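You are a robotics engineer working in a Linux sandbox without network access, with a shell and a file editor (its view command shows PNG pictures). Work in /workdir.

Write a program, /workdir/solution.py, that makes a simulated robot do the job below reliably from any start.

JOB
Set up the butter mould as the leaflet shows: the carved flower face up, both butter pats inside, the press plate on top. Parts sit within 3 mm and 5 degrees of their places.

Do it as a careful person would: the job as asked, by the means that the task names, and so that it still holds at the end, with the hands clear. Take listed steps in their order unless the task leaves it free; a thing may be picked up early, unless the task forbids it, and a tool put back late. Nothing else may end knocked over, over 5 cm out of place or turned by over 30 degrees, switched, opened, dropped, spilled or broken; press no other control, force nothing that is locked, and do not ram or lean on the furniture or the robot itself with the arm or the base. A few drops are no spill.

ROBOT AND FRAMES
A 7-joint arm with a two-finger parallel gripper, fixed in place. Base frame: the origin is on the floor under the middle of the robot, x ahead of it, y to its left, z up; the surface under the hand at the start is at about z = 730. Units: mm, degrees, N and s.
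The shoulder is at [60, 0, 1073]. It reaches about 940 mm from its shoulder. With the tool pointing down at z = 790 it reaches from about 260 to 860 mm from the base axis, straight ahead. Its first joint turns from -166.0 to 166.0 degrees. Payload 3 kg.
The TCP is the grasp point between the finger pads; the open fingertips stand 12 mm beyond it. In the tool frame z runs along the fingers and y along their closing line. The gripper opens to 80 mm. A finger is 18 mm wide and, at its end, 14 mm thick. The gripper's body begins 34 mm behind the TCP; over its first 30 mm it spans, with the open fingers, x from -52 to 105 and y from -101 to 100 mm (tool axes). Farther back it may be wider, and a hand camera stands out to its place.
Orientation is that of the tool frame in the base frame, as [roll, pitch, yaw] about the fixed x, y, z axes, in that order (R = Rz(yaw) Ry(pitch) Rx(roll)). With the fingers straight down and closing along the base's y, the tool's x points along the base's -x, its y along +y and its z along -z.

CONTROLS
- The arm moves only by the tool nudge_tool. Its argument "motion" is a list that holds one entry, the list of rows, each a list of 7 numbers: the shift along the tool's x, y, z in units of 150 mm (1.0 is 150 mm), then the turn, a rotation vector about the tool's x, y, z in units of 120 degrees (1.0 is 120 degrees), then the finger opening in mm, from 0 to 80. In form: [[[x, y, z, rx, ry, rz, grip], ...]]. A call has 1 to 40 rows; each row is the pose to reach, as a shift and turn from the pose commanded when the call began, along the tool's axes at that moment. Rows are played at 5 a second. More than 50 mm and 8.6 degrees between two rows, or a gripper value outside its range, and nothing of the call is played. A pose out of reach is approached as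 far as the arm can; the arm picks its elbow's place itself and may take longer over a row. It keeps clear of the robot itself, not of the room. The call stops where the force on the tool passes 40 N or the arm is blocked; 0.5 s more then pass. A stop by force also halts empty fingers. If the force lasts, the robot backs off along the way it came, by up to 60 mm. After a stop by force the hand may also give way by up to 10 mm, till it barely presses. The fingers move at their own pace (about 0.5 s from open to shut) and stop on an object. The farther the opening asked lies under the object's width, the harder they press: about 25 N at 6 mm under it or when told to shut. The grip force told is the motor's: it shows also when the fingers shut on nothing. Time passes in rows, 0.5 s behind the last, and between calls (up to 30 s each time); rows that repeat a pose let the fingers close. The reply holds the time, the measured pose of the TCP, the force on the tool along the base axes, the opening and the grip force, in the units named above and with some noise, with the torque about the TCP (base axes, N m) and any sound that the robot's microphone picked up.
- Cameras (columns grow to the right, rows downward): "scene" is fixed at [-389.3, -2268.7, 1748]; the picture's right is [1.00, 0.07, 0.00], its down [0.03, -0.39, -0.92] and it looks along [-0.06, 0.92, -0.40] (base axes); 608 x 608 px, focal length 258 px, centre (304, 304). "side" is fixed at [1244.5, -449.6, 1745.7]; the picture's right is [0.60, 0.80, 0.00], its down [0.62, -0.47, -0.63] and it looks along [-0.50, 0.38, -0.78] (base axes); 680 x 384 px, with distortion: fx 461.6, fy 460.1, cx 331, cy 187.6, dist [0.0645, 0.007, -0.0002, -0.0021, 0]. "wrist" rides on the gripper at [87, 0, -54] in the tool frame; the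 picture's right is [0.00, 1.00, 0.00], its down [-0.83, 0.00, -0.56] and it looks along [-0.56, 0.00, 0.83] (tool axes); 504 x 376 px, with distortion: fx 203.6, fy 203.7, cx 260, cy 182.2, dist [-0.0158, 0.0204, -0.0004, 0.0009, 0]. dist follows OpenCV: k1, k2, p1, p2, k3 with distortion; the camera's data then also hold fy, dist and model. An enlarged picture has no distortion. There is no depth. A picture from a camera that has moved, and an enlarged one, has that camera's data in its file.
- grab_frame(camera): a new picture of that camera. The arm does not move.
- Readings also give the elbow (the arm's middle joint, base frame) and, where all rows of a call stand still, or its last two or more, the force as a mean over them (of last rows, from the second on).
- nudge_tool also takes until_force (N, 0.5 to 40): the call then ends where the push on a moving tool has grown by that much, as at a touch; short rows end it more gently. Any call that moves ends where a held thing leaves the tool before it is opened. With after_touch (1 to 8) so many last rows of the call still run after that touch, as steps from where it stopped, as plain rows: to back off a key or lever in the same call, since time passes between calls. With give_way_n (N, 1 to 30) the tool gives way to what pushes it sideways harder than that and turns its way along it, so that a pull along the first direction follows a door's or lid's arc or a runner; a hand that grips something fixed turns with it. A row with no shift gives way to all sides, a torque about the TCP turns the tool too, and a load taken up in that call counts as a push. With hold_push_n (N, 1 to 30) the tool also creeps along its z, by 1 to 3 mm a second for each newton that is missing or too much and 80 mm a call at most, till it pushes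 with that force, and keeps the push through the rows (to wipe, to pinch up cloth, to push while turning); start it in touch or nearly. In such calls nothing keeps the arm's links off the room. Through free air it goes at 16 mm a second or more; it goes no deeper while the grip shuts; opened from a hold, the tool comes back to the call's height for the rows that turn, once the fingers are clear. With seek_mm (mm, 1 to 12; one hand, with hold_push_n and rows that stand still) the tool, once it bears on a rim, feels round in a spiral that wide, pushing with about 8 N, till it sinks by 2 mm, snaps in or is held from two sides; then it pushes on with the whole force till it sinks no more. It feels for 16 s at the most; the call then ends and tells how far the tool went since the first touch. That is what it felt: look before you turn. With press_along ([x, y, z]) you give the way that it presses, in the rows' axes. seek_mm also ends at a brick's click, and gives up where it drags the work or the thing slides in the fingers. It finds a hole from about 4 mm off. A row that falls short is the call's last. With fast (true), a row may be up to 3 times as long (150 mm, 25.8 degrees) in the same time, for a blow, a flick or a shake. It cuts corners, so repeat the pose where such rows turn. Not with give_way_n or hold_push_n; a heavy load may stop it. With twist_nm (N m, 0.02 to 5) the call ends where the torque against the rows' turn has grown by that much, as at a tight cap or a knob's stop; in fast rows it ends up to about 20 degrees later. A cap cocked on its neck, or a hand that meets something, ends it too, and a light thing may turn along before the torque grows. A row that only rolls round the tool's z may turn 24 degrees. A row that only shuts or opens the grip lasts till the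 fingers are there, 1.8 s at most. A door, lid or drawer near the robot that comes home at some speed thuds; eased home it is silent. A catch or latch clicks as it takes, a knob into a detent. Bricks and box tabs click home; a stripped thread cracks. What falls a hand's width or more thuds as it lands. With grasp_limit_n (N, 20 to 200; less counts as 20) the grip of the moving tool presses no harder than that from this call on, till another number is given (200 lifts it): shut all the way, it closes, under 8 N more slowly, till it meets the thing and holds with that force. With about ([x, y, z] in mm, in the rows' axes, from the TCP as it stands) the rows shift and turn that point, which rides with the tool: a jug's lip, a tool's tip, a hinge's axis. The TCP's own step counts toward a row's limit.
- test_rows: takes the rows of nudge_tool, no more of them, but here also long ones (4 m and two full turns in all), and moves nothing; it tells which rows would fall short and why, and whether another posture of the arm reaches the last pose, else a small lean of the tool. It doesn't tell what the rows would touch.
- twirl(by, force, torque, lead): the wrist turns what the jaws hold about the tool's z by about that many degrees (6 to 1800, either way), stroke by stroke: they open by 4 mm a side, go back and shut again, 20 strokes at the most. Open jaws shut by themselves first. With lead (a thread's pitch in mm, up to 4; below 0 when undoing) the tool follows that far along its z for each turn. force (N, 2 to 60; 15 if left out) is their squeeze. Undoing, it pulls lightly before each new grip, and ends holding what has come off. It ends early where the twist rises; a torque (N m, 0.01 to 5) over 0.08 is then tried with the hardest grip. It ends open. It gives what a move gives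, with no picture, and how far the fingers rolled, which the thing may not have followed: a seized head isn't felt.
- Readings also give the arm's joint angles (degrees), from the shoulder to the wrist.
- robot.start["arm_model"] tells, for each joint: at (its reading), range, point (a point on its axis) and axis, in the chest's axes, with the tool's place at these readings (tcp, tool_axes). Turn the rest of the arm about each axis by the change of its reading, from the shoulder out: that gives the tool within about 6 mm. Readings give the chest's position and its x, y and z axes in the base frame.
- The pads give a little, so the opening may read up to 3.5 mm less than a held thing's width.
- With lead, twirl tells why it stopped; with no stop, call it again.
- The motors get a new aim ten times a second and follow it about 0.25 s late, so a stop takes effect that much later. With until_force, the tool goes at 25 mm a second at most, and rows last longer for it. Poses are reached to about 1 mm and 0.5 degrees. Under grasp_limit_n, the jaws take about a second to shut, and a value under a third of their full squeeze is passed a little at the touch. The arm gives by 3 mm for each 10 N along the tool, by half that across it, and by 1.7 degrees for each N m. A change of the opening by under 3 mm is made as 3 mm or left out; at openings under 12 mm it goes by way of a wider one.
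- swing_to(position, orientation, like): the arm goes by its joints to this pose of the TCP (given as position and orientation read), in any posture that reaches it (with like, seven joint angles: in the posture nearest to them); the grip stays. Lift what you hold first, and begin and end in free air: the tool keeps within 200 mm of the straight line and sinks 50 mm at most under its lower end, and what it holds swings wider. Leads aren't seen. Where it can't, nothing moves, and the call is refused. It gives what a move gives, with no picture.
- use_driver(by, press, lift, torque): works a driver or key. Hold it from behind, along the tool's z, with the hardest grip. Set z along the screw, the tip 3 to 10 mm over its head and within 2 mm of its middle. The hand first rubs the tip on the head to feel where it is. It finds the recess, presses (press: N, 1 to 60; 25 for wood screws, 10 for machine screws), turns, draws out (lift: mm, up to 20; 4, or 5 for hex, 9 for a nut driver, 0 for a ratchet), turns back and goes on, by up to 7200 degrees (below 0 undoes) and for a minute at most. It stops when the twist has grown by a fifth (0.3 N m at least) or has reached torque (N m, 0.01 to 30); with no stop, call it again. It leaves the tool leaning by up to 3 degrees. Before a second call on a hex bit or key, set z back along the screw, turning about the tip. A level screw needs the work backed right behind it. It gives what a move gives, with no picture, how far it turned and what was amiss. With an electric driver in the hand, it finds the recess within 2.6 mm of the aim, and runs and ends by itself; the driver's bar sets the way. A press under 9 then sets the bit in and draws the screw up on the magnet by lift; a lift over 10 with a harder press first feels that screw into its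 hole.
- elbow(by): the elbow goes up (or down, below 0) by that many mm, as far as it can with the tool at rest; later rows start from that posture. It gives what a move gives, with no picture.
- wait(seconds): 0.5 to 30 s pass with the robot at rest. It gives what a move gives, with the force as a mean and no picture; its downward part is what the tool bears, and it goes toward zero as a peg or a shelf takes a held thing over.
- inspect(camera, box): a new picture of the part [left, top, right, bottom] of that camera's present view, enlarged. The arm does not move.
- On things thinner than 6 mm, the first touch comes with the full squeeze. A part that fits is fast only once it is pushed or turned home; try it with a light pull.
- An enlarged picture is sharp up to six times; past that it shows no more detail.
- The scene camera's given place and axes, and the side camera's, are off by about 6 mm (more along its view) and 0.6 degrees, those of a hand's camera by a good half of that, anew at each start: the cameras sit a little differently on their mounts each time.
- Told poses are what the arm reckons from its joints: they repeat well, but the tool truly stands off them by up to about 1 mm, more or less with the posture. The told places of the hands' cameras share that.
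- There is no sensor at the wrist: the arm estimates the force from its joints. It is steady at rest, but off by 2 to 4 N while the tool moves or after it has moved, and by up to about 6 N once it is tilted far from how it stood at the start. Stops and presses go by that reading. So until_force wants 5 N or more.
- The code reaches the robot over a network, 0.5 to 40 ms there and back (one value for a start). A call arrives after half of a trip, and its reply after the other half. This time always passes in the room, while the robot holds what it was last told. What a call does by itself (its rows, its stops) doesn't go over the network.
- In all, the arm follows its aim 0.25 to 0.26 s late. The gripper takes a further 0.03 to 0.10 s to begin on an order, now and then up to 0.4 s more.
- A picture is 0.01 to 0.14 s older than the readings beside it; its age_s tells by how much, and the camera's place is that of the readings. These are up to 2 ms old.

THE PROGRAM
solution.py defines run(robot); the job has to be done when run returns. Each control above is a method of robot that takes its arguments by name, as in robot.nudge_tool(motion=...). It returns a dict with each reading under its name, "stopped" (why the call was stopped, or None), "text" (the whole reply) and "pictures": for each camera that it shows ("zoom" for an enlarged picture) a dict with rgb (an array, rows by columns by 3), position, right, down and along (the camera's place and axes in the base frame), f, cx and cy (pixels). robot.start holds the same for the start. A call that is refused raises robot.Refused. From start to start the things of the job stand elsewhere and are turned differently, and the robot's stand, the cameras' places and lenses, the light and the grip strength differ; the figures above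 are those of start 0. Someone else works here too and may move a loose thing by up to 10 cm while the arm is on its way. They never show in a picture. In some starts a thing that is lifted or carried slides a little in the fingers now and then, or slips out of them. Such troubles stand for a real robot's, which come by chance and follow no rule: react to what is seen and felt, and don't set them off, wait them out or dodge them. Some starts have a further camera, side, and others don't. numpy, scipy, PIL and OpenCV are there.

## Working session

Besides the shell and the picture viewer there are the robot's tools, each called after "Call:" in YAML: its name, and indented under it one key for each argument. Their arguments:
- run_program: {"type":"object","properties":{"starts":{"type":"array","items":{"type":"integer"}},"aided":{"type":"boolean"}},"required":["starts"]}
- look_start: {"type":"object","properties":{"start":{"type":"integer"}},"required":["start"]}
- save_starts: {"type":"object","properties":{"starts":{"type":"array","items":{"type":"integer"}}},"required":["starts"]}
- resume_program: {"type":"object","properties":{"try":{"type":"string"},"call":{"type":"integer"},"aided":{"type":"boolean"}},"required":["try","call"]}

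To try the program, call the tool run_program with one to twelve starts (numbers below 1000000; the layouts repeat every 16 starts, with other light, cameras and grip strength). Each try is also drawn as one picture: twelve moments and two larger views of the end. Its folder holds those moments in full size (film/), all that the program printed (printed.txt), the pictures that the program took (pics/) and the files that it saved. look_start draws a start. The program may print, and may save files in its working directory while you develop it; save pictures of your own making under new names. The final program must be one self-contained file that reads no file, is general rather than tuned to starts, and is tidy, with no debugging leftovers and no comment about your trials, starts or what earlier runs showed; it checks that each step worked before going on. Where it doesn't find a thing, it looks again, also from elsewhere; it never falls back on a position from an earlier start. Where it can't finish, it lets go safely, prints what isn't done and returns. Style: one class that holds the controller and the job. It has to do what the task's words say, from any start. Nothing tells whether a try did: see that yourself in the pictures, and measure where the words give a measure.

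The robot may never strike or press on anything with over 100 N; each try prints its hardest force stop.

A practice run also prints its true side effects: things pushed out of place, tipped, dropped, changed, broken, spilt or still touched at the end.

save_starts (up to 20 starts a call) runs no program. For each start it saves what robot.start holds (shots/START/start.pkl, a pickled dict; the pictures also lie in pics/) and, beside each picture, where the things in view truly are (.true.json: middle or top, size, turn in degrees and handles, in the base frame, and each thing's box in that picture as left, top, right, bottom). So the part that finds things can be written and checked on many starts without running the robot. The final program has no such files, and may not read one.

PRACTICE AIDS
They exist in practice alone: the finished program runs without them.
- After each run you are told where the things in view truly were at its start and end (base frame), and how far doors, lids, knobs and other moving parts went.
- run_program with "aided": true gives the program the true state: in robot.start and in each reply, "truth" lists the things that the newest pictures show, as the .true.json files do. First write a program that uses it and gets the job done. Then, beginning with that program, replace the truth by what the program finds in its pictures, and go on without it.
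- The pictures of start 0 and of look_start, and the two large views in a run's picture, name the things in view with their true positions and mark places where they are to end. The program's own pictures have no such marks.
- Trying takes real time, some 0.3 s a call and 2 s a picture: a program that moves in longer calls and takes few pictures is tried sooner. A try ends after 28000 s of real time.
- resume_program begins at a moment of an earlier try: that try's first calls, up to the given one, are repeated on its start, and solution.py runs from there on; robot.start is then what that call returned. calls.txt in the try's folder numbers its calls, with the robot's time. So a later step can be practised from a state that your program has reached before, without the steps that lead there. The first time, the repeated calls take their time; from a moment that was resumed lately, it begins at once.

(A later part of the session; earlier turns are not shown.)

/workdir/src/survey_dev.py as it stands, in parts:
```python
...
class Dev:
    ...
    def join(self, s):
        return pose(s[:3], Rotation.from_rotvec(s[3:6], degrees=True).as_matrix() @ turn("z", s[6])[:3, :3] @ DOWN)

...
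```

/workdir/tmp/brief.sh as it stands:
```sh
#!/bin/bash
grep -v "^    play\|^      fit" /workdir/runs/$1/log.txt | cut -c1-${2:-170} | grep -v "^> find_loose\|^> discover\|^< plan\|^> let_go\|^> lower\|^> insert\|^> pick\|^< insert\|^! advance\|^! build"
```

```bash
cd /workdir && bash tmp/brief.sh 031_start18 150 | grep -v "^< misfit\|^< see_work\|^< lower" | sed -n 60,140p
```

```text
   flower [ -0.   0.  30.  -0.   0. 180.] seat=0 racked=False
   side [-230.45   39.36   28.96  106.31   -2.34   -2.66] seat=None racked=False
> advance side t=299 call=169 cpu=133
< pick gap=11.9 at [743.08 294.94 741.79  -0.02  -0.05 -89.77]
> check_placed side 1 t=371 call=191 cpu=135
> check_mould t=371 call=191 cpu=135
> advance side t=389 call=207 cpu=136
> make_way side t=389 call=207 cpu=136
> carry_aside side  t=389 call=207 cpu=136
< carry_aside False
> carry_aside side  t=389 call=207 cpu=137
< carry_aside False
> carry_aside side  t=389 call=207 cpu=185
< pick gap=75.9 at [688.07 269.81 769.8   80.49 -83.6  -62.39]
> set_down   t=435 call=215 cpu=204
< carry_aside True
> advance side t=452 call=226 cpu=205
> make_way side t=452 call=226 cpu=205
> carry_aside side  t=452 call=226 cpu=205
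< carry_aside False
> carry_aside side  t=452 call=226 cpu=205
< pick gap=75.9 at [ 395.98  340.    735.71   41.74 -100.86 -100.86]
> set_down   t=497 call=233 cpu=252
< carry_aside True
> advance side t=522 call=246 cpu=252
> make_way side t=522 call=246 cpu=252
> carry_aside side  t=522 call=246 cpu=252
< pick gap=11.9 at [ 475.74  335.57  829.7   100.55   42.1  -100.55]
> set_down   t=540 call=252 cpu=256
< carry_aside True
> advance side t=570 call=266 cpu=256
< pick gap=11.9 at [410.44  95.73 729.7   -0.    -0.    90.41]
> check_placed side 0 t=623 call=290 cpu=257
> check_mould t=623 call=290 cpu=257
> advance end t=638 call=303 cpu=259
< pick gap=10.0 at [577.93 301.19 741.69  -0.01  -0.01 -91.4 ]
! insert: RuntimeError('the end board was dropped for practice')
> build  t=661 call=313 cpu=261
> survey  t=661 call=313 cpu=261
< find_loose end [-124.22    3.38   48.01 -111.07   28.35 -112.27] mid [652.08 130.51 788.63] s=0.90 c=0.94 e=0.40 n=378
< survey 
   side [  0. -34.  20.   0.   0.  -0.] seat=1 racked=False
   end [-317.55  -74.02    1.91   -0.27    0.17    0.9 ] seat=None racked=True
   pat [ 234.62 -124.07   -0.13   -0.36   -0.07  -38.33] seat=None racked=False
   pat [205.1  -33.33  -0.67  -0.34  -0.18 -73.21] seat=None racked=False
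   clamp [ 300.25  -51.91   -0.64   -0.09   -0.56 -179.93] seat=None racked=False
   clamp [ 389.83 -101.84   -5.39    6.42    4.72   79.86] seat=None racked=False
   press [330.51  78.47  -1.49  -0.24   0.32  90.1 ] seat=None racked=False
   flower [  0.  -0.  30.   0.  -0. 180.] seat=0 racked=False
   side [   0.33   34.6    96.56    0.02 -179.69    6.44] seat=None racked=False
   end [-124.14    3.32   48.11 -110.92   28.4  -112.35] seat=None racked=False
> advance side t=673 call=325 cpu=272
> make_way end t=673 call=325 cpu=272
> carry_aside end  t=673 call=325 cpu=272
< carry_aside False
> carry_aside end  t=673 call=325 cpu=274
< pick gap=65.3 at [652.4  162.17 788.33  54.23 -89.39  89.65]
> set_down   t=719 call=332 cpu=296
< carry_aside True
> check_mould t=738 call=342 cpu=297
> advance side t=755 call=357 cpu=299
> make_way side t=755 call=357 cpu=299
> carry_aside side  t=755 call=357 cpu=299
< carry_aside False
> carry_aside side  t=755 call=357 cpu=303
! pick: RuntimeError('the side board is no longer where it was')
! carry_aside: RuntimeError('the side board is no longer where it was')
! make_way: RuntimeError('the side board is no longer where it was')
> free_hand t=787 call=359 cpu=350
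> build  t=790 call=361 cpu=350
> survey  t=790 call=361 cpu=350
< find_loose side [ -0.15  33.02  20.84  -0.1   15.1  179.21] mid [689.28  39.55 798.2 ] s=0.90 c=0.90 e=0.35 n=1750
< survey 
   side [  0. -34.  20.   0.   0.  -0.] seat=1 racked=False
   end [-317.77  -73.91    1.96   -0.01    0.14    0.85] seat=None racked=True
   pat [ 233.85 -124.03    0.01   -0.1    -0.02  -39.5 ] seat=None racked=False
   pat [204.15 -33.8   -0.14  -0.1   -0.05 -73.3 ] seat=None racked=False
   clamp [ 300.04  -52.31   -0.13   -0.03   -0.16 -179.98] seat=None racked=False
   clamp [ 389.59 -102.29   -5.06    6.62    4.51   79.83] seat=None racked=False
   press [330.41  78.04  -0.38  -0.06   0.09  90.05] seat=None racked=False
   flower [  0.  -0.  30.   0.   0. 180.] seat=0 racked=False
```

View /workdir/runs/031_start18/film.png

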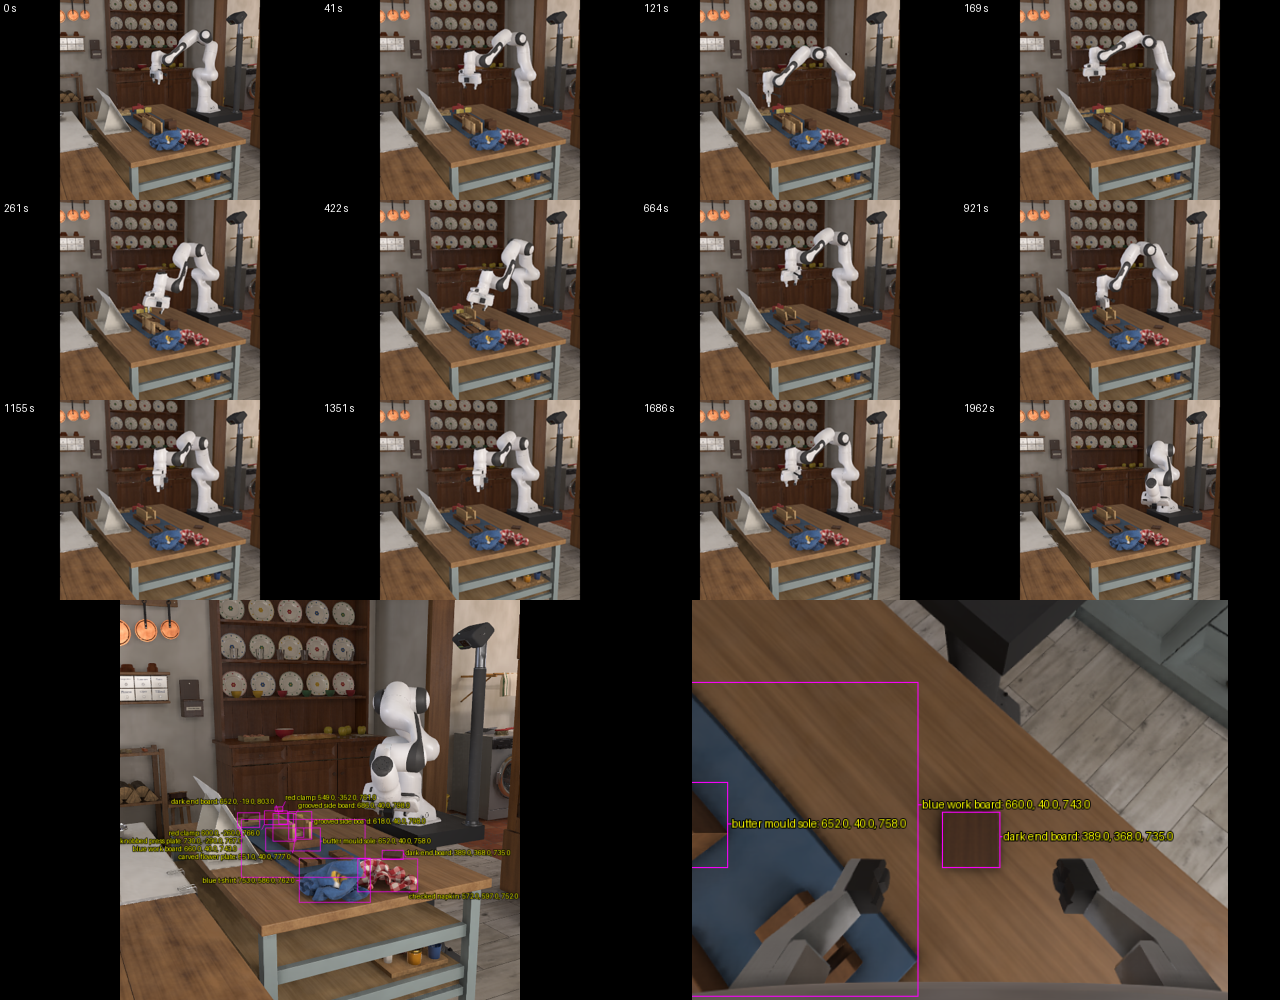

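```bash
cd /workdir && bash tmp/brief.sh 031_start18 150 | grep -v "^< misfit\|^< see_work\|^< lower" | sed -n 140,215p; cat tmp/st.py
```

```text
   flower [  0.  -0.  30.   0.   0. 180.] seat=0 racked=False
   end [-354.03 -302.18   -4.49 -101.05  -41.71 -100.95] seat=None racked=False
   side [ -0.17  33.    20.77  -0.15  15.06 179.19] seat=None racked=False
> advance side t=808 call=377 cpu=357
< pick gap=11.9 at [686.36  39.88 760.11   5.23   5.7   90.11]
> check_placed side 0 t=857 call=401 cpu=358
> check_mould t=857 call=401 cpu=358
> advance end t=875 call=417 cpu=360
< pick gap=10.0 at [573.85 356.71 741.74   0.01  -0.01 -88.7 ]
> check_placed end 0 t=926 call=441 cpu=361
> check_mould t=926 call=441 cpu=361
> advance end t=940 call=455 cpu=363
> make_way end t=940 call=455 cpu=363
> carry_aside end  t=940 call=455 cpu=363
< pick gap=79.9 at [345.35 392.9  729.76 100.11 -38.64  99.44]
< carry_aside False
> slide end t=953 call=458 cpu=372
< slide False [-356.14 -303.13  -10.54 -100.19  -43.87 -103.71]
! make_way: RuntimeError("the end board can't be taken as it lies")
> free_hand t=953 call=458 cpu=372
> build  t=962 call=460 cpu=372
> survey  t=962 call=460 cpu=372
< find_loose end [-353.05 -305.81   -6.59 -100.7   -41.62 -101.22] mid [366.22 366.51 733.33] s=0.87 c=1.00 e=0.49 n=333
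< survey 
   side [  0. -34.  20.  -0.  -0.  -0.] seat=1 racked=False
   end [59.5  0.  30.  -0.  -0.  -0. ] seat=0 racked=False
   pat [ 233.8  -125.61   -0.91    0.02    0.12  -39.55] seat=None racked=False
   pat [204.17 -35.36  -0.76  -0.01   0.13 -73.35] seat=None racked=False
   clamp [300.05 -53.94  -0.95   0.16  -0.09 179.97] seat=None racked=False
   clamp [ 389.55 -103.99   -6.14    6.81    4.47   79.78] seat=None racked=False
   press [330.53  76.39  -0.87   0.13   0.03  90.  ] seat=None racked=False
   flower [  0.   0.  30.   0.   0. 180.] seat=0 racked=False
   side [  0.  34.  20.  -0.   0. 180.] seat=0 racked=False
   end [-352.12 -305.02   -5.07 -100.98  -41.54 -100.86] seat=None racked=False
> advance end t=996 call=483 cpu=384
> make_way end t=996 call=483 cpu=384
> carry_aside end  t=996 call=483 cpu=384
< pick gap=79.9 at [345.25 392.58 729.36 100.17 -40.72 100.77]
< carry_aside False
> carry_aside end  t=1016 call=486 cpu=393
< carry_aside False
> slide end t=1016 call=486 cpu=411
< slide False [-355.89 -303.31  -10.39 -100.48  -41.81 -102.14]
! make_way: RuntimeError("the end board can't be taken as it lies")
> free_hand t=1016 call=486 cpu=411
> build  t=1043 call=488 cpu=411
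> survey  t=1043 call=488 cpu=411
< find_loose end [-352.99 -306.03   -6.93 -100.73  -41.23 -101.  ] mid [366.12 366.46 733.06] s=0.88 c=1.00 e=0.51 n=332
< survey 
   side [ -0. -34.  20.   0.  -0.  -0.] seat=1 racked=False
   end [59.5  0.  30.   0.  -0.  -0. ] seat=0 racked=False
   pat [ 233.82 -125.72   -1.19    0.01    0.13  -39.55] seat=None racked=False
   pat [204.19 -35.46  -1.04  -0.03   0.14 -73.35] seat=None racked=False
   clamp [300.07 -54.04  -1.26   0.19  -0.08 179.97] seat=None racked=False
   clamp [ 389.57 -104.08   -6.48    6.81    4.49   79.79] seat=None racked=False
   press [330.54  76.29  -1.21   0.14   0.05  90.  ] seat=None racked=False
   flower [  0.   0.  30.  -0.   0. 180.] seat=0 racked=False
   side [ -0.  34.  20.  -0.  -0. 180.] seat=0 racked=False
   end [-351.71 -305.16   -5.12 -100.74  -41.85 -100.57] seat=None racked=False
> advance end t=1078 call=513 cpu=422
> make_way end t=1078 call=513 cpu=422
> carry_aside end  t=1078 call=513 cpu=422
< pick gap=79.9 at [345.04 392.67 729.51 100.47 -40.36 100.15]
< carry_aside False
> carry_aside end  t=1096 call=516 cpu=430
< carry_aside False
> slide end t=1096 call=516 cpu=446
< slide False [-355.96 -303.65  -10.29 -100.8   -42.43 -102.28]
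! make_way: RuntimeError("the end board can't be taken as it lies")
> free_hand t=1096 call=516 cpu=446
> build  t=1121 call=518 cpu=446
> survey  t=1121 call=518 cpu=446
< find_loose end [-352.67 -305.82   -6.33 -100.77  -41.45 -101.31] mid [366.37 366.3  733.43] s=0.87 c=1.00 e=0.47 n=334
< survey 
   side [ -0. -34.  20.   0.   0.  -0.] seat=1 racked=False
   end [59.5 -0.  30.   0.   0.  -0. ] seat=0 racked=False
exec(open('/workdir/tmp/rec.py').read().split("if __name__")[0])
exec(compile(open('/workdir/src/job.py').read(),'/workdir/src/job.py','exec'))
def state(run,call=None):
    b=Rec(run); S=b.d['states']; call=max(S) if call is None else call
    J=ButterMould.__new__(ButterMould); vars(J).update(pickle.loads(S[call]))
    for p in J.parts: p.shape=SHAPES[p.kind]
    return b,J
```

```bash
cd /workdir && awk '/advance end t=940/,/build  t=962/' runs/031_start18/log.txt | cut -c1-230 | head -40; for s in 17 19 25; do echo == $s; grep -B14 "can't be taken" runs/031_start$s/log.txt | grep -v "^    play\|^      fit\|^! advance\|^! build\|^< misfit" | cut -c1-190 | head -36; done
```

```text
> advance end t=940 call=455 cpu=363
> make_way end t=940 call=455 cpu=363
> carry_aside end  t=940 call=455 cpu=363
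< plan cost=9.19 grip=[ 11.5   0.   12.    0.  135.    0. ] w=65 open=80.0 rel=77 target=[-330.78 -259.75   55.4  -166.42  -68.49    0.06]
> pick end   t=940 call=455 cpu=367
    play 14 [-345.74 -295.83  140.19] err [ 0.57  0.57 -1.82] gap=79.9 g=0.1 F=[2.9, 0.9, 3.4] str=455 J=[55, 18, 11, 129, -51, 65, -34] 
    play 15 u [-346.02 -295.29   55.59] err [ 0.38  0.08 -1.32] gap=79.9 g=0.1 F=[2.9, 2.1, 2.7] str=468 J=[56, 29, 9, 126, -56, 60, -26] 
      fit#331 end v [127] [-356.13 -303.13  -10.38 -100.23  -43.64 -103.59] d [-4.77 -1.42 -1.35 -0.37  0.82 -2.71] s=0.91 e=0.16 n=84
      fit#332 end v [127] [-356.14 -303.13  -10.54 -100.19  -43.87 -103.71] d [-0.16 -0.01 -0.01  0.02  0.   -0.21] s=0.91 e=0.14 n=84
      fit#333 end v [127] [-308.7  -304.32   -6.21  -36.16  -87.56  -35.59] d [ 2.13  0.11 -1.18  0.02 -0.01  0.07] s=0.88 e=0.16 n=84
< plan none
< pick gap=79.9 at [345.35 392.9  729.76 100.11 -38.64  99.44]
< carry_aside False
> slide end t=953 call=458 cpu=372
< slide False [-356.14 -303.13  -10.54 -100.19  -43.87 -103.71]
! make_way: RuntimeError("the end board can't be taken as it lies")
! advance: RuntimeError("the end board can't be taken as it lies")
! build: RuntimeError("the end board can't be taken as it lies")
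> free_hand t=953 call=458 cpu=372
    play 4 [-346.02 -295.29   55.69] err [ 0.33  0.05 -1.  ] gap=79.9 g=0.1 F=[2.8, 2.2, 2.6] str=468 J=[55, 29, 9, 126, -56, 60, -26] 
    play 11 [-345.82 -295.24  160.79] err [ 0.64  0.04 -0.91] gap=79.9 g=0.2 F=[3.0, 3.4, 1.6] str=453 J=[54, 15, 12, 129, -50, 67, -36] 
> build  t=962 call=460 cpu=372
== 17
> advance side t=1417 call=704 cpu=327
> make_way end t=1417 call=704 cpu=327
> slide end t=1417 call=704 cpu=327
< slide False [-59.5  -0.   96.   -0.  180.   -0. ]
! make_way: RuntimeError("the end board can't be taken as it lies")
--
> advance side t=1682 call=831 cpu=423
> make_way end t=1682 call=831 cpu=423
> slide end t=1682 call=831 cpu=423
< slide False [ 59.5  -0.   30.    0.   -0.  180. ]
! make_way: RuntimeError("the end board can't be taken as it lies")
--
> advance side t=1982 call=988 cpu=457
> make_way end t=1982 call=988 cpu=457
> slide end t=1982 call=988 cpu=457
< slide False [ 59.5   0.   30.   -0.   -0.  180. ]
! make_way: RuntimeError("the end board can't be taken as it lies")
== 19
> advance side t=2152 call=771 cpu=1658
> make_way end t=2152 call=771 cpu=1658
> slide end t=2152 call=771 cpu=1658
< slide False [-59.5   0.   96.    0.  180.    0. ]
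! make_way: RuntimeError("the end board can't be taken as it lies")
--
> advance side t=2766 call=1120 cpu=1726
> make_way end t=2766 call=1120 cpu=1726
> slide end t=2766 call=1120 cpu=1726
< slide False [-60.67  -3.57  97.2   -2.4  179.86  -1.34]
! make_way: RuntimeError("the end board can't be taken as it lies")
== 25
> advance side t=870 call=450 cpu=309
> make_way end t=870 call=450 cpu=309
> slide end t=870 call=450 cpu=309
< slide False [-59.5  -0.   30.   -0.   -0.    0. ]
! make_way: RuntimeError("the end board can't be taken as it lies")
--
> advance side t=1489 call=778 cpu=390
> make_way end t=1489 call=778 cpu=390
> slide end t=1489 call=778 cpu=390
< slide False [59.5  0.  30.  -0.   0.  -0. ]
! make_way: RuntimeError("the end board can't be taken as it lies")
```

```bash
cd /workdir && for s in 17 25; do echo == $s; bash tmp/brief.sh 031_start$s 150 | grep -v "^< see_work\|^   \|^< survey\|^> check_mould\|^> carry_aside\|^< carry_aside True\|^> build\|^> free_hand\|^> set_down" | awk '/^< misfit/{gsub(/[][]/," "); if ($4>2||$5>2.5) print; next} {print}' | sed -n '/advance end/,$p' | cut -c1-125 | head -90; done
```

```text
== 17
> advance end t=663 call=296 cpu=256
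< pick gap=10.1 at [159.81 738.1  742.2    0.02   0.04 -44.88]
! insert: RuntimeError('the end board was dropped for practice')
> survey  t=685 call=306 cpu=257
> advance end t=791 call=374 cpu=269
< pick gap=80.1 at [200.56 694.34 774.02  88.45 -29.81 -42.84]
> make_way end t=799 call=376 cpu=270
! pick: RuntimeError('the fingers missed the end board')
! carry_aside: RuntimeError('the fingers missed the end board')
! make_way: RuntimeError('the fingers missed the end board')
> survey  t=864 call=399 cpu=280
> advance end t=896 call=424 cpu=282
! pick: RuntimeError('the fingers missed the end board')
> survey  t=921 call=432 cpu=285
> advance end t=956 call=456 cpu=288
! pick: RuntimeError('the fingers missed the end board')
> survey  t=987 call=464 cpu=293
> advance end t=1018 call=488 cpu=295
< pick gap=10.1 at [194.87 708.71 742.23   0.     0.01 -43.96]
< lower False [ 58.15   1.44  73.12  -0.36  -0.02 179.43]
! see_work: RuntimeError('a side board is out of place')
! insert: RuntimeError('a side board is out of place')
> survey  t=1122 call=534 cpu=302
< misfit side  5.73 9.35 
> advance side t=1136 call=546 cpu=305
< pick gap=12.0 at [405.01 535.35 762.02   7.97  -4.17 -45.59]
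< lower True [ -0.03 -33.71  20.55   0.1    0.04   0.14]
> check_placed side 1 t=1179 call=568 cpu=306
> advance end t=1195 call=581 cpu=308
< pick gap=10.1 at [118.25 505.67 730.21   0.     0.   179.79]
< lower True [  59.78    1.67   28.46    0.57   -0.44 -179.77]
> check_placed end 0 t=1245 call=604 cpu=310
> advance end t=1259 call=617 cpu=312
< pick gap=80.1 at [202.49 701.96 772.71  85.05 -34.74 -34.74]
> make_way end t=1264 call=620 cpu=313
< pick gap=10.1 at [199.28 698.21 772.71  84.9  -35.25 -35.25]
> advance end t=1307 call=638 cpu=320
< pick gap=10.1 at [ 119.02  508.52  796.21    0.19 -180.      0.  ]
< lower True [-59.7    0.26  94.3   -0.52 179.88   0.79]
> check_placed end 1 t=1354 call=661 cpu=322
< misfit end  2.36 3.86 
< misfit side  5.45 9.43 
> advance side t=1369 call=675 cpu=324
> make_way end t=1369 call=675 cpu=324
> slide end t=1369 call=675 cpu=324
< slide False [-59.5  -0.   96.    0.  180.   -0. ]
< pick gap=12.0 at [404.45 534.28 762.02   7.47  -4.28 -45.48]
> advance side t=1417 call=704 cpu=327
> make_way end t=1417 call=704 cpu=327
> slide end t=1417 call=704 cpu=327
< slide False [-59.5  -0.   96.   -0.  180.   -0. ]
! make_way: RuntimeError("the end board can't be taken as it lies")
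> survey  t=1417 call=704 cpu=327
< find_loose end [ -59.72   32.47   62.91   -1.01  126.25 -128.14] mid [386.51 600.34 803.34] s=0.91 c=1.00 e=0.48 n=510
< misfit end  1.38 2.65 
> advance side t=1435 call=718 cpu=332
> make_way end t=1435 call=718 cpu=332
> slide end t=1435 call=718 cpu=332
< slide False [ 59.5   0.   30.   -0.    0.  180. ]
< pick gap=48.4 at [ 557.38  441.51  740.21    0.      0.   -108.35]
! set_down: RuntimeError('the butter pat was dropped for practice')
! carry_aside: RuntimeError('the butter pat was dropped for practice')
! make_way: RuntimeError('the butter pat was dropped for practice')
> survey  t=1465 call=730 cpu=334
< find_loose pat [154.48  14.77   7.26   1.93   0.62 105.01] mid [547.32 457.91 768.8 ] s=0.73 c=0.98 e=0.40 n=478
< find_loose pat [ 155.71   14.35   49.24  142.35 -109.17   -2.71] mid [547.31 457.92 768.81] s=0.73 c=0.98 e=0.41 n=487
< find_loose pat [160.09  -2.73  25.13 -58.69 -75.99 -57.39] mid [549.13 460.34 765.46] s=0.99 c=1.00 e=0.30 n=574
> advance side t=1546 call=767 cpu=395
> make_way end t=1546 call=767 cpu=395
> slide end t=1546 call=767 cpu=395
< slide False [ 59.5  -0.   30.   -0.    0.  180. ]
< pick gap=40.6 at [539.65 441.8  765.2  -87.64  24.08 -24.08]
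> advance side t=1634 call=801 cpu=419
> make_way end t=1634 call=801 cpu=419
> slide end t=1634 call=801 cpu=419
< slide False [ 59.5   0.   30.    0.   -0.  180. ]
< pick gap=47.6 at [512.08 377.46 740.21   0.    -0.   130.43]
> advance side t=1682 call=831 cpu=423
> make_way end t=1682 call=831 cpu=423
> slide end t=1682 call=831 cpu=423
< slide False [ 59.5  -0.   30.    0.   -0.  180. ]
! make_way: RuntimeError("the end board can't be taken as it lies")
> survey  t=1682 call=831 cpu=423
< find_loose end [59.07 33.2  63.96 89.66  1.08  1.54] mid [476.46 521.54 804.7 ] s=0.88 c=1.00 e=0.45 n=541
> advance side t=1700 call=844 cpu=429
> make_way end t=1700 call=844 cpu=429
< pick gap=10.1 at [ 414.44  629.06  802.71  -41.6  -100.98  100.98]
> advance side t=1770 call=877 cpu=438
> make_way end t=1770 call=877 cpu=438
< pick gap=10.1 at [500.16 545.72 802.71  85.3  -33.87 -33.88]
== 25
> advance end t=534 call=253 cpu=276
< pick gap=10.0 at [586.06 301.91 741.97  -0.    -0.   -90.05]
! insert: RuntimeError('the end board was dropped for practice')
> survey  t=555 call=263 cpu=277
< find_loose end [-194.29  -63.76    6.05  -11.18  -73.49   -8.42] mid [595.59 265.1  755.44] s=0.87 c=1.00 e=0.47 n=755
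> advance end t=587 call=290 cpu=290
< pick gap=10.0 at [586.21 357.79 741.98  -0.01  -0.01 -90.13]
< lower True [59.56  0.09 28.93 -0.68  0.04 -0.74]
> check_placed end 0 t=649 call=314 cpu=291
< misfit end  2.34 3.08 
> advance end t=661 call=326 cpu=294
> make_way end t=661 call=326 cpu=294
< pick gap=65.1 at [587.48 234.61 745.89 -67.4  -48.82 -83.9 ]
> advance end t=702 call=345 cpu=299
< pick gap=10.0 at [454.94 314.41 730.01   0.     0.   -45.5 ]
< lower True [-59.38   2.4   29.69  -0.    -0.15  -0.43]
> check_placed end 1 t=750 call=368 cpu=300
< misfit side  5.79 9.28 
> advance side t=765 call=383 cpu=302
> make_way end t=765 call=383 cpu=302
< pick gap=10.0 at [651.9  -18.88 770.02  -0.    -0.   -90.21]
< misfit side  5.5  9.38 
> advance side t=818 call=416 cpu=306
> make_way end t=818 call=416 cpu=306
> slide end t=818 call=416 cpu=306
< slide False [-59.5   0.   30.    0.    0.   -0. ]
< pick gap=11.9 at [611.7   40.65 760.64   3.22  -4.39 -90.01]
> advance side t=870 call=450 cpu=309
> make_way end t=870 call=450 cpu=309
> slide end t=870 call=450 cpu=309
< slide False [-59.5  -0.   30.   -0.   -0.    0. ]
! make_way: RuntimeError("the end board can't be taken as it lies")
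> survey  t=870 call=450 cpu=309
< find_loose end [-59.58  32.18  61.86  88.87  -0.51   1.27] mid [646.73  99.35 802.86] s=0.89 c=1.00 e=0.57 n=420
> advance side t=889 call=466 cpu=314
> make_way end t=889 call=466 cpu=314
< pick gap=10.0 at [678.4   99.14 802.51  69.25 -69.34 -69.34]
! let_go: RuntimeError('the arm was stopped: stopped in row 7: the force on the tool passed its limit at 48 N (the readings a
! set_down: RuntimeError('the arm was stopped: stopped in row 7: the force on the tool passed its limit at 48 N (the readings
! carry_aside: RuntimeError('the arm was stopped: stopped in row 7: the force on the tool passed its limit at 48 N (the readi
! make_way: RuntimeError('the arm was stopped: stopped in row 7: the force on the tool passed its limit at 48 N (the readings
> survey  t=943 call=484 cpu=324
> advance side t=979 call=512 cpu=327
< pick gap=11.9 at [ 450.59 -318.94  730.01    0.     -0.    135.22]
< lower True [ -0.46 -34.14  20.6   -0.08   0.36   0.21]
> check_placed side 1 t=1030 call=537 cpu=328
> advance end t=1045 call=550 cpu=330
< pick gap=10.0 at [373.56 372.59 730.01   0.     0.   -45.63]
< lower True [58.88  0.99 28.63  0.47  0.2   0.16]
> check_placed end 0 t=1097 call=574 cpu=332
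> advance end t=1111 call=587 cpu=334
< pick gap=10.0 at [576.58 222.53 806.01  69.75 165.94  -0.  ]
< lower True [-59.43   0.99  94.75   0.38 179.97  -0.44]
> check_placed end 1 t=1158 call=611 cpu=335
> advance clamp t=1170 call=623 cpu=337
< pick gap=15.1 at [ 600.69 -308.65  740.02   -0.     -0.     89.44]
! insert: RuntimeError('the clamp was dropped for practice')
> survey  t=1196 call=634 cpu=339
< find_loose clamp [-29.77 -46.04  53.99  63.57   1.29   0.8 ] mid [581.65  71.84 805.5 ] s=0.94 c=0.96 e=0.41 n=946
> advance clamp t=1208 call=646 cpu=358
> make_way clamp t=1208 call=646 cpu=359
< pick gap=15.9 at [604.6   71.87 793.92  49.46 -48.61 -79.97]
> advance clamp t=1268 call=666 cpu=362
< pick gap=15.4 at [ 411.72 -349.61  730.01   -0.      0.   -135.2 ]
! insert: RuntimeError('the arm fell short of a pose')
> survey  t=1348 call=701 cpu=366
< misfit side  5.84 9.43 
> advance side t=1361 call=713 cpu=368
> make_way end t=1361 call=713 cpu=368
> slide end t=1361 call=713 cpu=368
< slide False [59.5  0.  30.  -0.  -0.  -0. ]
< pick gap=48.6 at [ 575.16 -134.42  740.02    0.     -0.    -86.22]
! set_down: RuntimeError('the butter pat was dropped for practice')
! carry_aside: RuntimeError('the butter pat was dropped for practice')
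! make_way: RuntimeError('the butter pat was dropped for practice')
> survey  t=1393 call=726 cpu=370
< find_loose pat [-164.95 -208.17  -10.97   -0.14    0.76  -88.29] mid [440.83 207.68 751.17] s=0.97 c=1.00 e=0.20 n=350
< misfit side  5.82 9.41 
> advance side t=1421 call=748 cpu=386
> make_way end t=1421 call=748 cpu=386
> slide end t=1421 call=748 cpu=386
< slide False [59.5  0.  30.   0.   0.   0. ]
< pick gap=47.5 at [ 656.89 -179.16  740.02    0.      0.    -90.65]
< misfit side  5.76 9.6  
> advance side t=1489 call=778 cpu=390
> make_way end t=1489 call=778 cpu=390
> slide end t=1489 call=778 cpu=390
< slide False [59.5  0.  30.  -0.   0.  -0. ]
! make_way: RuntimeError("the end board can't be taken as it lies")
> survey  t=1489 call=778 cpu=390
```

```bash
cd /workdir && cat > tmp/t45.py <<'E'
import re,glob,os
for d in sorted(glob.glob('/workdir/runs/02[2-9]*')+glob.glob('/workdir/runs/03*')):
    f=d+'/log.txt'
    if not os.path.exists(f): continue
    kind=None; out=[]
    for l in open(f):
        m=re.match(r'> advance (\w+)',l)
        if m: kind=m.group(1)
        if kind=='end' and l.startswith('< lower'):
            v=[float(x) for x in re.findall(r'-?\d+\.\d*',l)]
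            out.append(('%.1f'%v[1])+('' if 'True' in l else 'F'))
        if l.startswith('< misfit side'):
            v=[float(x) for x in re.findall(r'-?\d+\.\d*',l)]
            if v[1]>4 and (not out or not out[-1].startswith('LEAN')): out.append('LEAN%.0f'%v[1])
    print(os.path.basename(d),' '.join(out))
E
python3 tmp/t45.py; awk '/advance end t=702/,/check_placed end 1 t=750/' runs/031_start25/log.txt | cut -c1-200 | sed -n '/> insert/,$p' | grep -v "fit#.* mould"
```

```text
023_start11 1.1 1.6
023_start14 
023_start4 
023_start8 1.2 1.4
023_start9 1.2 1.3
024_start10 0.8 0.6
024_start14 0.7 1.6
024_start2 1.4 0.1
024_start4 0.8 1.8
024_start9 0.7 1.9
025_start16 1.9
025_start17 LEAN9
025_start19 1.2
025_start22 LEAN10
026_start16 0.9 0.7F LEAN9 1.8
026_start17 0.9
026_start19 0.5 1.5
026_start22 1.1 1.4
027_start16 0.5 1.8 LEAN9
027_start17 
027_start19 1.9 0.8
027_start22 1.1
028_start20 1.0 2.6 LEAN10 1.4 1.4
028_start21 1.0 1.2
028_start23 1.0 1.3
028_start24 0.5 1.3
030_start16 1.4 LEAN7 1.4 0.7
030_start17 
030_start19 2.0 LEAN9 2.0 1.0
030_start22 LEAN10 1.0 1.0
031_start17 1.4F LEAN9 1.7 0.3 LEAN9 -2.3 LEAN7 0.6 0.9
031_start18 LEAN176 0.7
031_start19 LEAN10 -1.7 LEAN10 0.1 0.7 LEAN9 1.4 0.1F 1.9
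031_start25 0.1 2.4 LEAN9 1.0 1.0 LEAN9 1.2
> insert  1 t=716 call=351 cpu=299
    play 17 [-58.95   2.44 162.6 ] err [ 0.57 -0.55 -0.79] gap=10.0 g=26.8 F=[-1.2, 2.1, 1.1] str=538 J=[29, 26, -22, 110, 13, 52, 1] 
      fit#441 end v [101] [-59.71  -2.34 118.2   -5.16  -0.2   -0.46] d [-0.54 -0.3  -0.67  0.69 -0.07 -0.22] s=0.92 e=0.20 n=80
      fit#442 end v [101] [-59.7   -2.91 118.62  -5.08  -0.16  -0.46] d [-0.53 -0.92 -0.3   0.77 -0.03 -0.22] s=0.93 e=0.17 n=80
      fit#444 side v [101] [   0.21   34.16   20.19   -0.01    0.02 -179.97] d [-0.21 -0.16  0.19 -0.01 -0.01  0.03] s=0.92 e=0.22 n=196
      fit#445 side v [101] [ -0.13 -33.88  19.99   0.08   0.03  -0.02] d [-0.13  0.12 -0.01  0.08  0.03 -0.02] s=0.89 e=0.33 n=209
< see_work seat [-59.43   0.07  30.     0.     0.    -0.26] grip [ 0.6   0.66 44.65 -0.33  0.44 90.22]
    play 1 u [-58.55   3.45 162.66] err [ 0.48 -0.27 -0.28] gap=10.0 g=26.9 F=[-2.4, 0.9, 0.3] str=541 J=[29, 26, -21, 109, 13, 54, 1] 
      fit#446 end v [102] [-59.01  -1.88 118.03  -5.07  -0.01  -0.54] d [ 0.18  0.17 -0.3   1.1  -0.03 -0.05] s=0.97 e=0.17 n=82
      fit#447 end v [102] [-59.02  -1.49 118.72  -4.15   0.05  -0.54] d [ 0.16  0.47  0.43  2.02  0.04 -0.04] s=0.97 e=0.15 n=80
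      fit#449 side v [102] [   0.2    34.09   20.2    -0.     -0.06 -179.96] d [-0.2  -0.09  0.2   0.04 -0.    0.04] s=0.90 e=0.25 n=189
      fit#450 side v [102] [ -0.14 -33.78  19.98   0.13   0.03  -0.05] d [-0.14  0.22 -0.02  0.13  0.03 -0.05] s=0.90 e=0.29 n=210
< see_work seat [-59.45   0.1   30.    -0.     0.    -0.26] grip [ 0.44  1.36 44.93 -1.17  1.33 90.26]
    play 3 u [-59.08   4.77 147.65] err [-0.11  0.09 -0.12] gap=10.0 g=27.7 F=[0.6, -1.4, 1.3] str=546 J=[28, 28, -21, 108, 13, 54, 0] 
      fit#451 end v [103] [-59.24  -1.71 103.62  -6.85  -0.18  -0.  ] d [ 0.1  -0.39  0.47 -0.74  0.04  0.02] s=0.98 e=0.14 n=80
      fit#452 end v [103] [-59.24  -2.34 103.53  -7.38  -0.18   0.02] d [ 0.1  -1.01  0.31 -1.27  0.04  0.05] s=0.97 e=0.14 n=82
      fit#454 side v [103] [  0.16  34.03  20.23   0.01   0.08 179.96] d [-0.16 -0.03  0.23  0.05 -0.   -0.04] s=0.93 e=0.20 n=167
      fit#455 side v [103] [ -0.23 -33.88  20.03   0.07   0.01  -0.03] d [-0.23  0.12  0.03  0.07  0.01 -0.03] s=0.91 e=0.25 n=193
< see_work seat [-59.52   0.11  30.    -0.     0.    -0.32] grip [ 0.3   1.18 44.48 -0.62  0.71 90.24]
    play 20 u [-60.35   3.96 142.94] err [ 0.54 -0.35 -0.51] gap=10.0 g=27.0 F=[-1.7, 0.4, 2.5] str=542 J=[28, 28, -20, 109, 14, 52, 1] 
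    play 20 u [-60.16   5.97 136.94] err [ 0.03 -0.53  0.56] gap=10.0 g=27.5 F=[0.0, -2.7, 0.9] str=538 J=[28, 28, -20, 110, 14, 49, 1] 
    play 20 u [-59.35   2.68 132.74] err [-0.25 -0.61 -0.03] gap=10.0 g=26.5 F=[0.4, -1.7, 1.7] str=522 J=[29, 27, -20, 114, 14, 43, 0] 
    play 5 u [-59.25   1.89 131.24] err [-0.6   0.03  0.24] gap=10.0 g=27.1 F=[-1.4, 2.1, 1.5] str=518 J=[29, 27, -20, 115, 14, 42, 0] 
      fit#456 end v [104] [-59.7    0.67  86.58  -0.52   0.06   0.02] d [-0.02  0.08 -0.18 -0.37 -0.11  0.12] s=0.99 e=0.16 n=73
      fit#457 end v [104] [-59.72   0.47  86.15  -1.     0.06   0.04] d [-0.03 -0.12 -0.61 -0.86 -0.12  0.14] s=0.99 e=0.14 n=75
      fit#459 side v [104] [ -0.34  33.85  20.22   0.02  -0.01 179.89] d [ 0.34  0.15  0.22 -0.   -0.01 -0.11] s=0.84 e=0.26 n=160
      fit#460 side v [104] [  0.27 -34.85  20.     1.43   0.     0.08] d [ 0.27 -0.85 -0.    1.43  0.    0.08] s=0.91 e=0.30 n=158
< see_work seat [-59.53  -1.43  30.     0.    -0.     0.49] grip [ 0.4   0.81 44.67 -0.25  0.51 90.12]
> lower   t=740 call=363 cpu=300
    play 9 u [-58.99   2.81  79.66] err [-1.12 -0.07 -0.02] gap=10.0 g=27.0 F=[1.2, 0.1, 1.1] str=520 J=[27, 33, -18, 114, 17, 36, -2] 
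    play 7 u [-59.09   3.21  74.36] err [-1.46  0.03 -3.73] gap=10.0 g=26.9 F=[-0.4, 1.2, 0.7] str=519 J=[27, 33, -17, 114, 17, 35, -1] stopped in row 8: the force on the tool changed by as much a
< lower True [-59.38   2.4   29.69  -0.    -0.15  -0.43]
< insert held at [-59.38   2.4   29.69  -0.    -0.15  -0.43]
> let_go  t=745 call=365 cpu=300
    play 4 [-59.09   3.21  74.36] err [0. 0. 0.] gap=21.9 g=0.0 F=[-0.9, 1.3, 0.8] str=519 J=[27, 33, -17, 114, 17, 35, -1] 
    play 7 [-58.67   3.4  115.26] err [-0.21 -0.4   0.45] gap=21.9 g=0.1 F=[-1.1, -0.1, -0.4] str=517 J=[28, 28, -19, 115, 14, 39, 0] 
    play 3 [-59.26   2.98 160.66] err [ 0.26  0.32 -0.08] gap=79.9 g=0.1 F=[-0.6, 0.4, -0.9] str=518 J=[29, 24, -20, 115, 12, 44, 2] 
> check_placed end 1 t=750 call=368 cpu=300
```

```bash
cd /workdir && cat tmp/rec.py | head -60; awk '/> advance end/{n++} n==2' runs/028_start20/log.txt | sed -n '/> insert/,/> advance/p' | grep -v "fit#.* mould" | cut -c1-170 | head -48
```

```text
exec(open('/workdir/tmp/lib.py').read())
ALL=dict(SHAPES,sole=SOLE,leaflet=LEAFLET,zone=LEAFLET_ZONE,board=WORK_BOARD)
class Rec:
        s.d=pickle.load(open(f'/workdir/runs/{path}/rec.pkl','rb')); s.fits=s.d['fits']; s.cache={}
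        if int(path[:3])<=25: t=s.d['tint']; s.d['tint']=np.float32([t[0]+t[1],t[1]-t[0],t[2]])
    def view(s,i):
        if i not in s.cache:
            c=dict(s.d['views'][i]); c['rgb']=cv2.imdecode(c['rgb'],1); s.cache[i]=mk(c,s.d['E'],s.d['tint']); s.cache[i].id=i
        return s.cache[i]
    def shape(s,k): f=s.fits[k]; return Record(**f['shape']) if f.get('shape') else ALL[f['name']]
    def bodies(s,k): return [Record(shape=ALL[n],pose=p,name=n) for n,p in s.fits[k]['bodies']]
    def showfit(s,k,which='pose',others=False):
        f=s.fits[k]; out=[]
        for i in f['views'][-3:]:
            v=s.view(i); im=draw(v,[Record(shape=s.shape(k),pose=f[which])],s.bodies(k))
            if others: im=draw(v,[b for b in s.bodies(k) if b.name not in('zone','board','leaflet')],s.bodies(k)+[Record(shape=s.shape(k),pose=f[which])],im,(255,0,255))
            out.append(im)
        return out
if __name__=='__main__':
    r=Rec(sys.argv[1]); ims=[]
    for a in sys.argv[3:]:
        if a[0]=='v': ims.append(r.view(int(a[1:])).rgb)
        elif a[0]=='e': ims+=r.showfit(int(a[1:]),'expected')
        elif a[0]=='o': ims+=r.showfit(int(a[1:]),'pose',True)
        else: ims+=r.showfit(int(a))
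    mont([i[::-1,::-1] for i in ims],int(sys.argv[2]),'/workdir/tmp/a.png')
> insert  1 t=426 call=231 cpu=75
    play 15 [-59.72   3.59 162.64] err [-0.53  0.22 -0.63] gap=10.1 g=34.4 F=[1.2, -0.3, -0.1] str=654 J=[28, 46, -18, 76, 16, 66, 8] 
      fit#175 end v [71] [-58.68  -0.01 118.01  -5.38   0.     0.13] d [ 0.98  0.76 -0.47  0.36  0.07  0.08] s=0.99 e=0.22 n=78
      fit#176 end v [71] [-58.72   4.26 117.46  -4.88   0.01   0.13] d [ 0.94  5.06 -0.59  0.87  0.08  0.09] s=0.98 e=0.15 n=76
      fit#178 side v [71] [   0.35   34.02   20.16    0.02   -0.02 -179.85] d [-0.35 -0.02  0.16  0.01  0.01  0.15] s=0.88 e=0.28 n=197
      fit#179 side v [71] [  0.74 -34.05  20.11  -0.05  -0.    -0.13] d [ 0.74 -0.05  0.11 -0.05 -0.   -0.13] s=0.88 e=0.31 n=208
< see_work seat [-58.96   0.01  30.    -0.    -0.     0.34] grip [-1.03 -0.61 44.77 -0.42  0.3  89.91]
    play 1 u [-59.68   2.9  162.25] err [-0.35 -0.33  0.3 ] gap=10.1 g=34.3 F=[1.7, 0.2, 0.1] str=656 J=[28, 46, -18, 75, 16, 67, 7] 
      fit#180 end v [72] [-58.64  -0.02 118.13  -6.26  -0.15   0.61] d [-0.13  0.97  0.58 -0.42  0.02  0.07] s=0.95 e=0.24 n=76
      fit#181 end v [72] [-58.63   2.44 116.96  -4.39  -0.33   0.49] d [-0.09  3.53 -0.34  1.45 -0.17 -0.06] s=0.96 e=0.19 n=78
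      fit#183 side v [72] [   0.27   34.14   20.06    0.03    0.01 -179.82] d [-0.27 -0.14  0.06 -0.    0.02  0.18] s=0.88 e=0.28 n=190
      fit#184 side v [72] [  0.69 -33.82  20.06   0.13  -0.    -0.16] d [ 0.69  0.18  0.06  0.13 -0.   -0.16] s=0.90 e=0.33 n=208
< see_work seat [-59.03   0.06  30.    -0.    -0.     0.37] grip [-0.92 -1.9  44.17 -0.1  -0.04 89.85]
    play 3 u [-60.26   1.71 147.64] err [-0.37  0.3  -0.55] gap=10.1 g=34.2 F=[0.7, 0.6, 1.1] str=654 J=[28, 47, -18, 76, 16, 66, 7] 
      fit#185 end v [73] [-58.96   0.32 103.08  -6.25  -0.05   0.74] d [ 0.27  1.56 -0.28  0.    0.11  0.06] s=0.97 e=0.21 n=76
      fit#186 end v [73] [-59.05   2.45 101.97  -3.9   -0.03   0.77] d [ 0.2   3.79 -1.15  2.35  0.12  0.08] s=0.98 e=0.19 n=78
      fit#188 side v [73] [   0.24   34.11   20.09    0.     -0.04 -179.94] d [-0.24 -0.11  0.09  0.02  0.    0.06] s=0.91 e=0.22 n=165
      fit#189 side v [73] [  0.87 -34.06  20.    -0.09   0.02  -0.09] d [ 0.87 -0.06  0.   -0.09  0.02 -0.09] s=0.88 e=0.31 n=198
< see_work seat [-58.93   0.11  30.     0.    -0.     0.56] grip [-1.28 -3.46 44.45 -0.19 -0.12 89.79]
    play 20 u [-61.36  -0.09 142.46] err [-0.15 -0.35  0.34] gap=10.1 g=34.6 F=[1.9, 0.7, 1.4] str=651 J=[28, 47, -18, 77, 16, 64, 7] 
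    play 20 u [-61.46   1.51 138.46] err [-0.06 -0.27 -0.64] gap=10.1 g=34.4 F=[0.4, -1.2, 0.8] str=648 J=[29, 47, -18, 78, 16, 62, 8] 
    play 20 u [-60.67  -2.68 132.56] err [ 0.46 -0.26  0.19] gap=10.1 g=34.7 F=[0.9, 0.3, 0.9] str=630 J=[32, 45, -20, 84, 17, 55, 6] 
    play 5 u [-60.87  -3.68 131.66] err [ 0.32  0.7  -0.21] gap=10.1 g=34.1 F=[1.4, 0.2, 0.5] str=627 J=[32, 44, -20, 85, 17, 54, 6] 
      fit#190 end v [74] [-60.05   0.22  86.75  -0.07  -0.06   0.63] d [-0.41  0.57 -0.44  0.12 -0.07  0.07] s=0.99 e=0.18 n=69
      fit#191 end v [74] [-60.13   2.06  86.41   0.53  -0.03   0.62] d [-0.48  2.42 -0.78  0.72 -0.04  0.06] s=0.99 e=0.15 n=69
      fit#193 side v [74] [ -0.41  33.74  20.17   0.01   0.24 179.92] d [ 0.41  0.26  0.17  0.15 -0.01 -0.08] s=0.91 e=0.25 n=151
      fit#194 side v [74] [  0.72 -35.07  19.97   1.25   0.01   0.09] d [ 0.72 -1.07 -0.03  1.25  0.01  0.09] s=0.85 e=0.36 n=173
< see_work seat [-59.33  -1.39  30.     0.    -0.     0.92] grip [-0.82 -3.94 44.9  -0.23  0.02 89.72]
> lower   t=448 call=242 cpu=75
    play 11 u [-59.43  -1.64  74.41] err [-1.77 -0.14 -2.52] gap=10.1 g=34.3 F=[1.6, -0.1, 1.4] str=629 J=[30, 50, -18, 84, 18, 48, 6] stopped in row 12: the force on the
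< lower True [-58.77   2.6   29.54   0.38   0.15   0.56]
< insert held at [-58.77   2.6   29.54   0.38   0.15   0.56]
> let_go  t=452 call=243 cpu=75
    play 4 [-59.43  -1.64  74.41] err [-0.  0.  0.] gap=22.0 g=0.0 F=[1.3, -0.2, 0.8] str=629 J=[30, 50, -18, 84, 18, 48, 6] 
    play 7 [-59.44  -1.83 115.81] err [ 0.1   0.1  -0.14] gap=22.0 g=0.1 F=[0.5, 1.0, -0.2] str=627 J=[31, 46, -19, 85, 17, 52, 7] 
    play 3 [-59.35  -1.23 160.32] err [-0.63  0.07  0.41] gap=80.1 g=0.0 F=[0.0, -0.3, -0.6] str=629 J=[31, 42, -20, 85, 16, 56, 7] 
> check_placed end 1 t=457 call=246 cpu=75
> check_mould t=457 call=246 cpu=75
    play 9 [-24.66 -40.38 290.86] err [-0.17  0.05  0.26] gap=80.1 g=0.0 F=[2.6, 0.8, -0.5] str=604 J=[43, 27, -35, 92, 17, 66, 63] 
    play 1 [-24.56 -40.58 290.96] err [-0.14 -0.17  0.16] gap=80.1 g=0.1 F=[1.3, -0.4, 0.5] str=604 J=[31, 24, -20, 93, 9, 65, 67] 
    play 12 [ 13.11 -51.66 290.86] err [-0.46 -0.3   0.16] gap=80.1 g=0.1 F=[1.2, 0.8, 0.1] str=587 J=[19, 20, -9, 98, 3, 63, -18] 
    play 1 [ 13.01 -51.66 290.86] err [-0.5  -0.21  0.16] gap=80.1 g=0.1 F=[1.3, 0.9, 0.1] str=587 J=[19, 20, -9, 98, 3, 63, -18] 
    play 13 [ 25.9  -10.88 290.82] err [0.09 0.01 0.26] gap=80.1 g=0.1 F=[-1.6, 0.0, 0.4] str=622 J=[6, 27, 4, 87, -2, 66, -111] 
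    play 1 [ 25.2  -11.08 291.02] err [-0.61 -0.19  0.06] gap=80.1 g=0.1 F=[-0.6, 0.1, 0.0] str=622 J=[6, 27, 4, 87, -2, 66, -111] 
      fit#199 end v [76, 78, 80] [59.51 -0.74 31.23 -0.94 -0.09  0.69] d [ 0.01 -0.74  1.23 -0.94 -0.09  0.69] s=0.89 e=0.29 n=165
< misfit end [1.24 1.17]
      fit#200 end v [76, 78, 80] [-58.14  -0.61  29.11   1.14   0.22   0.36] d [ 1.56 -1.22 -1.14  0.87  0.12  0.32] s=0.89 e=0.54 n=151
< misfit end [2.15 1.22]
```

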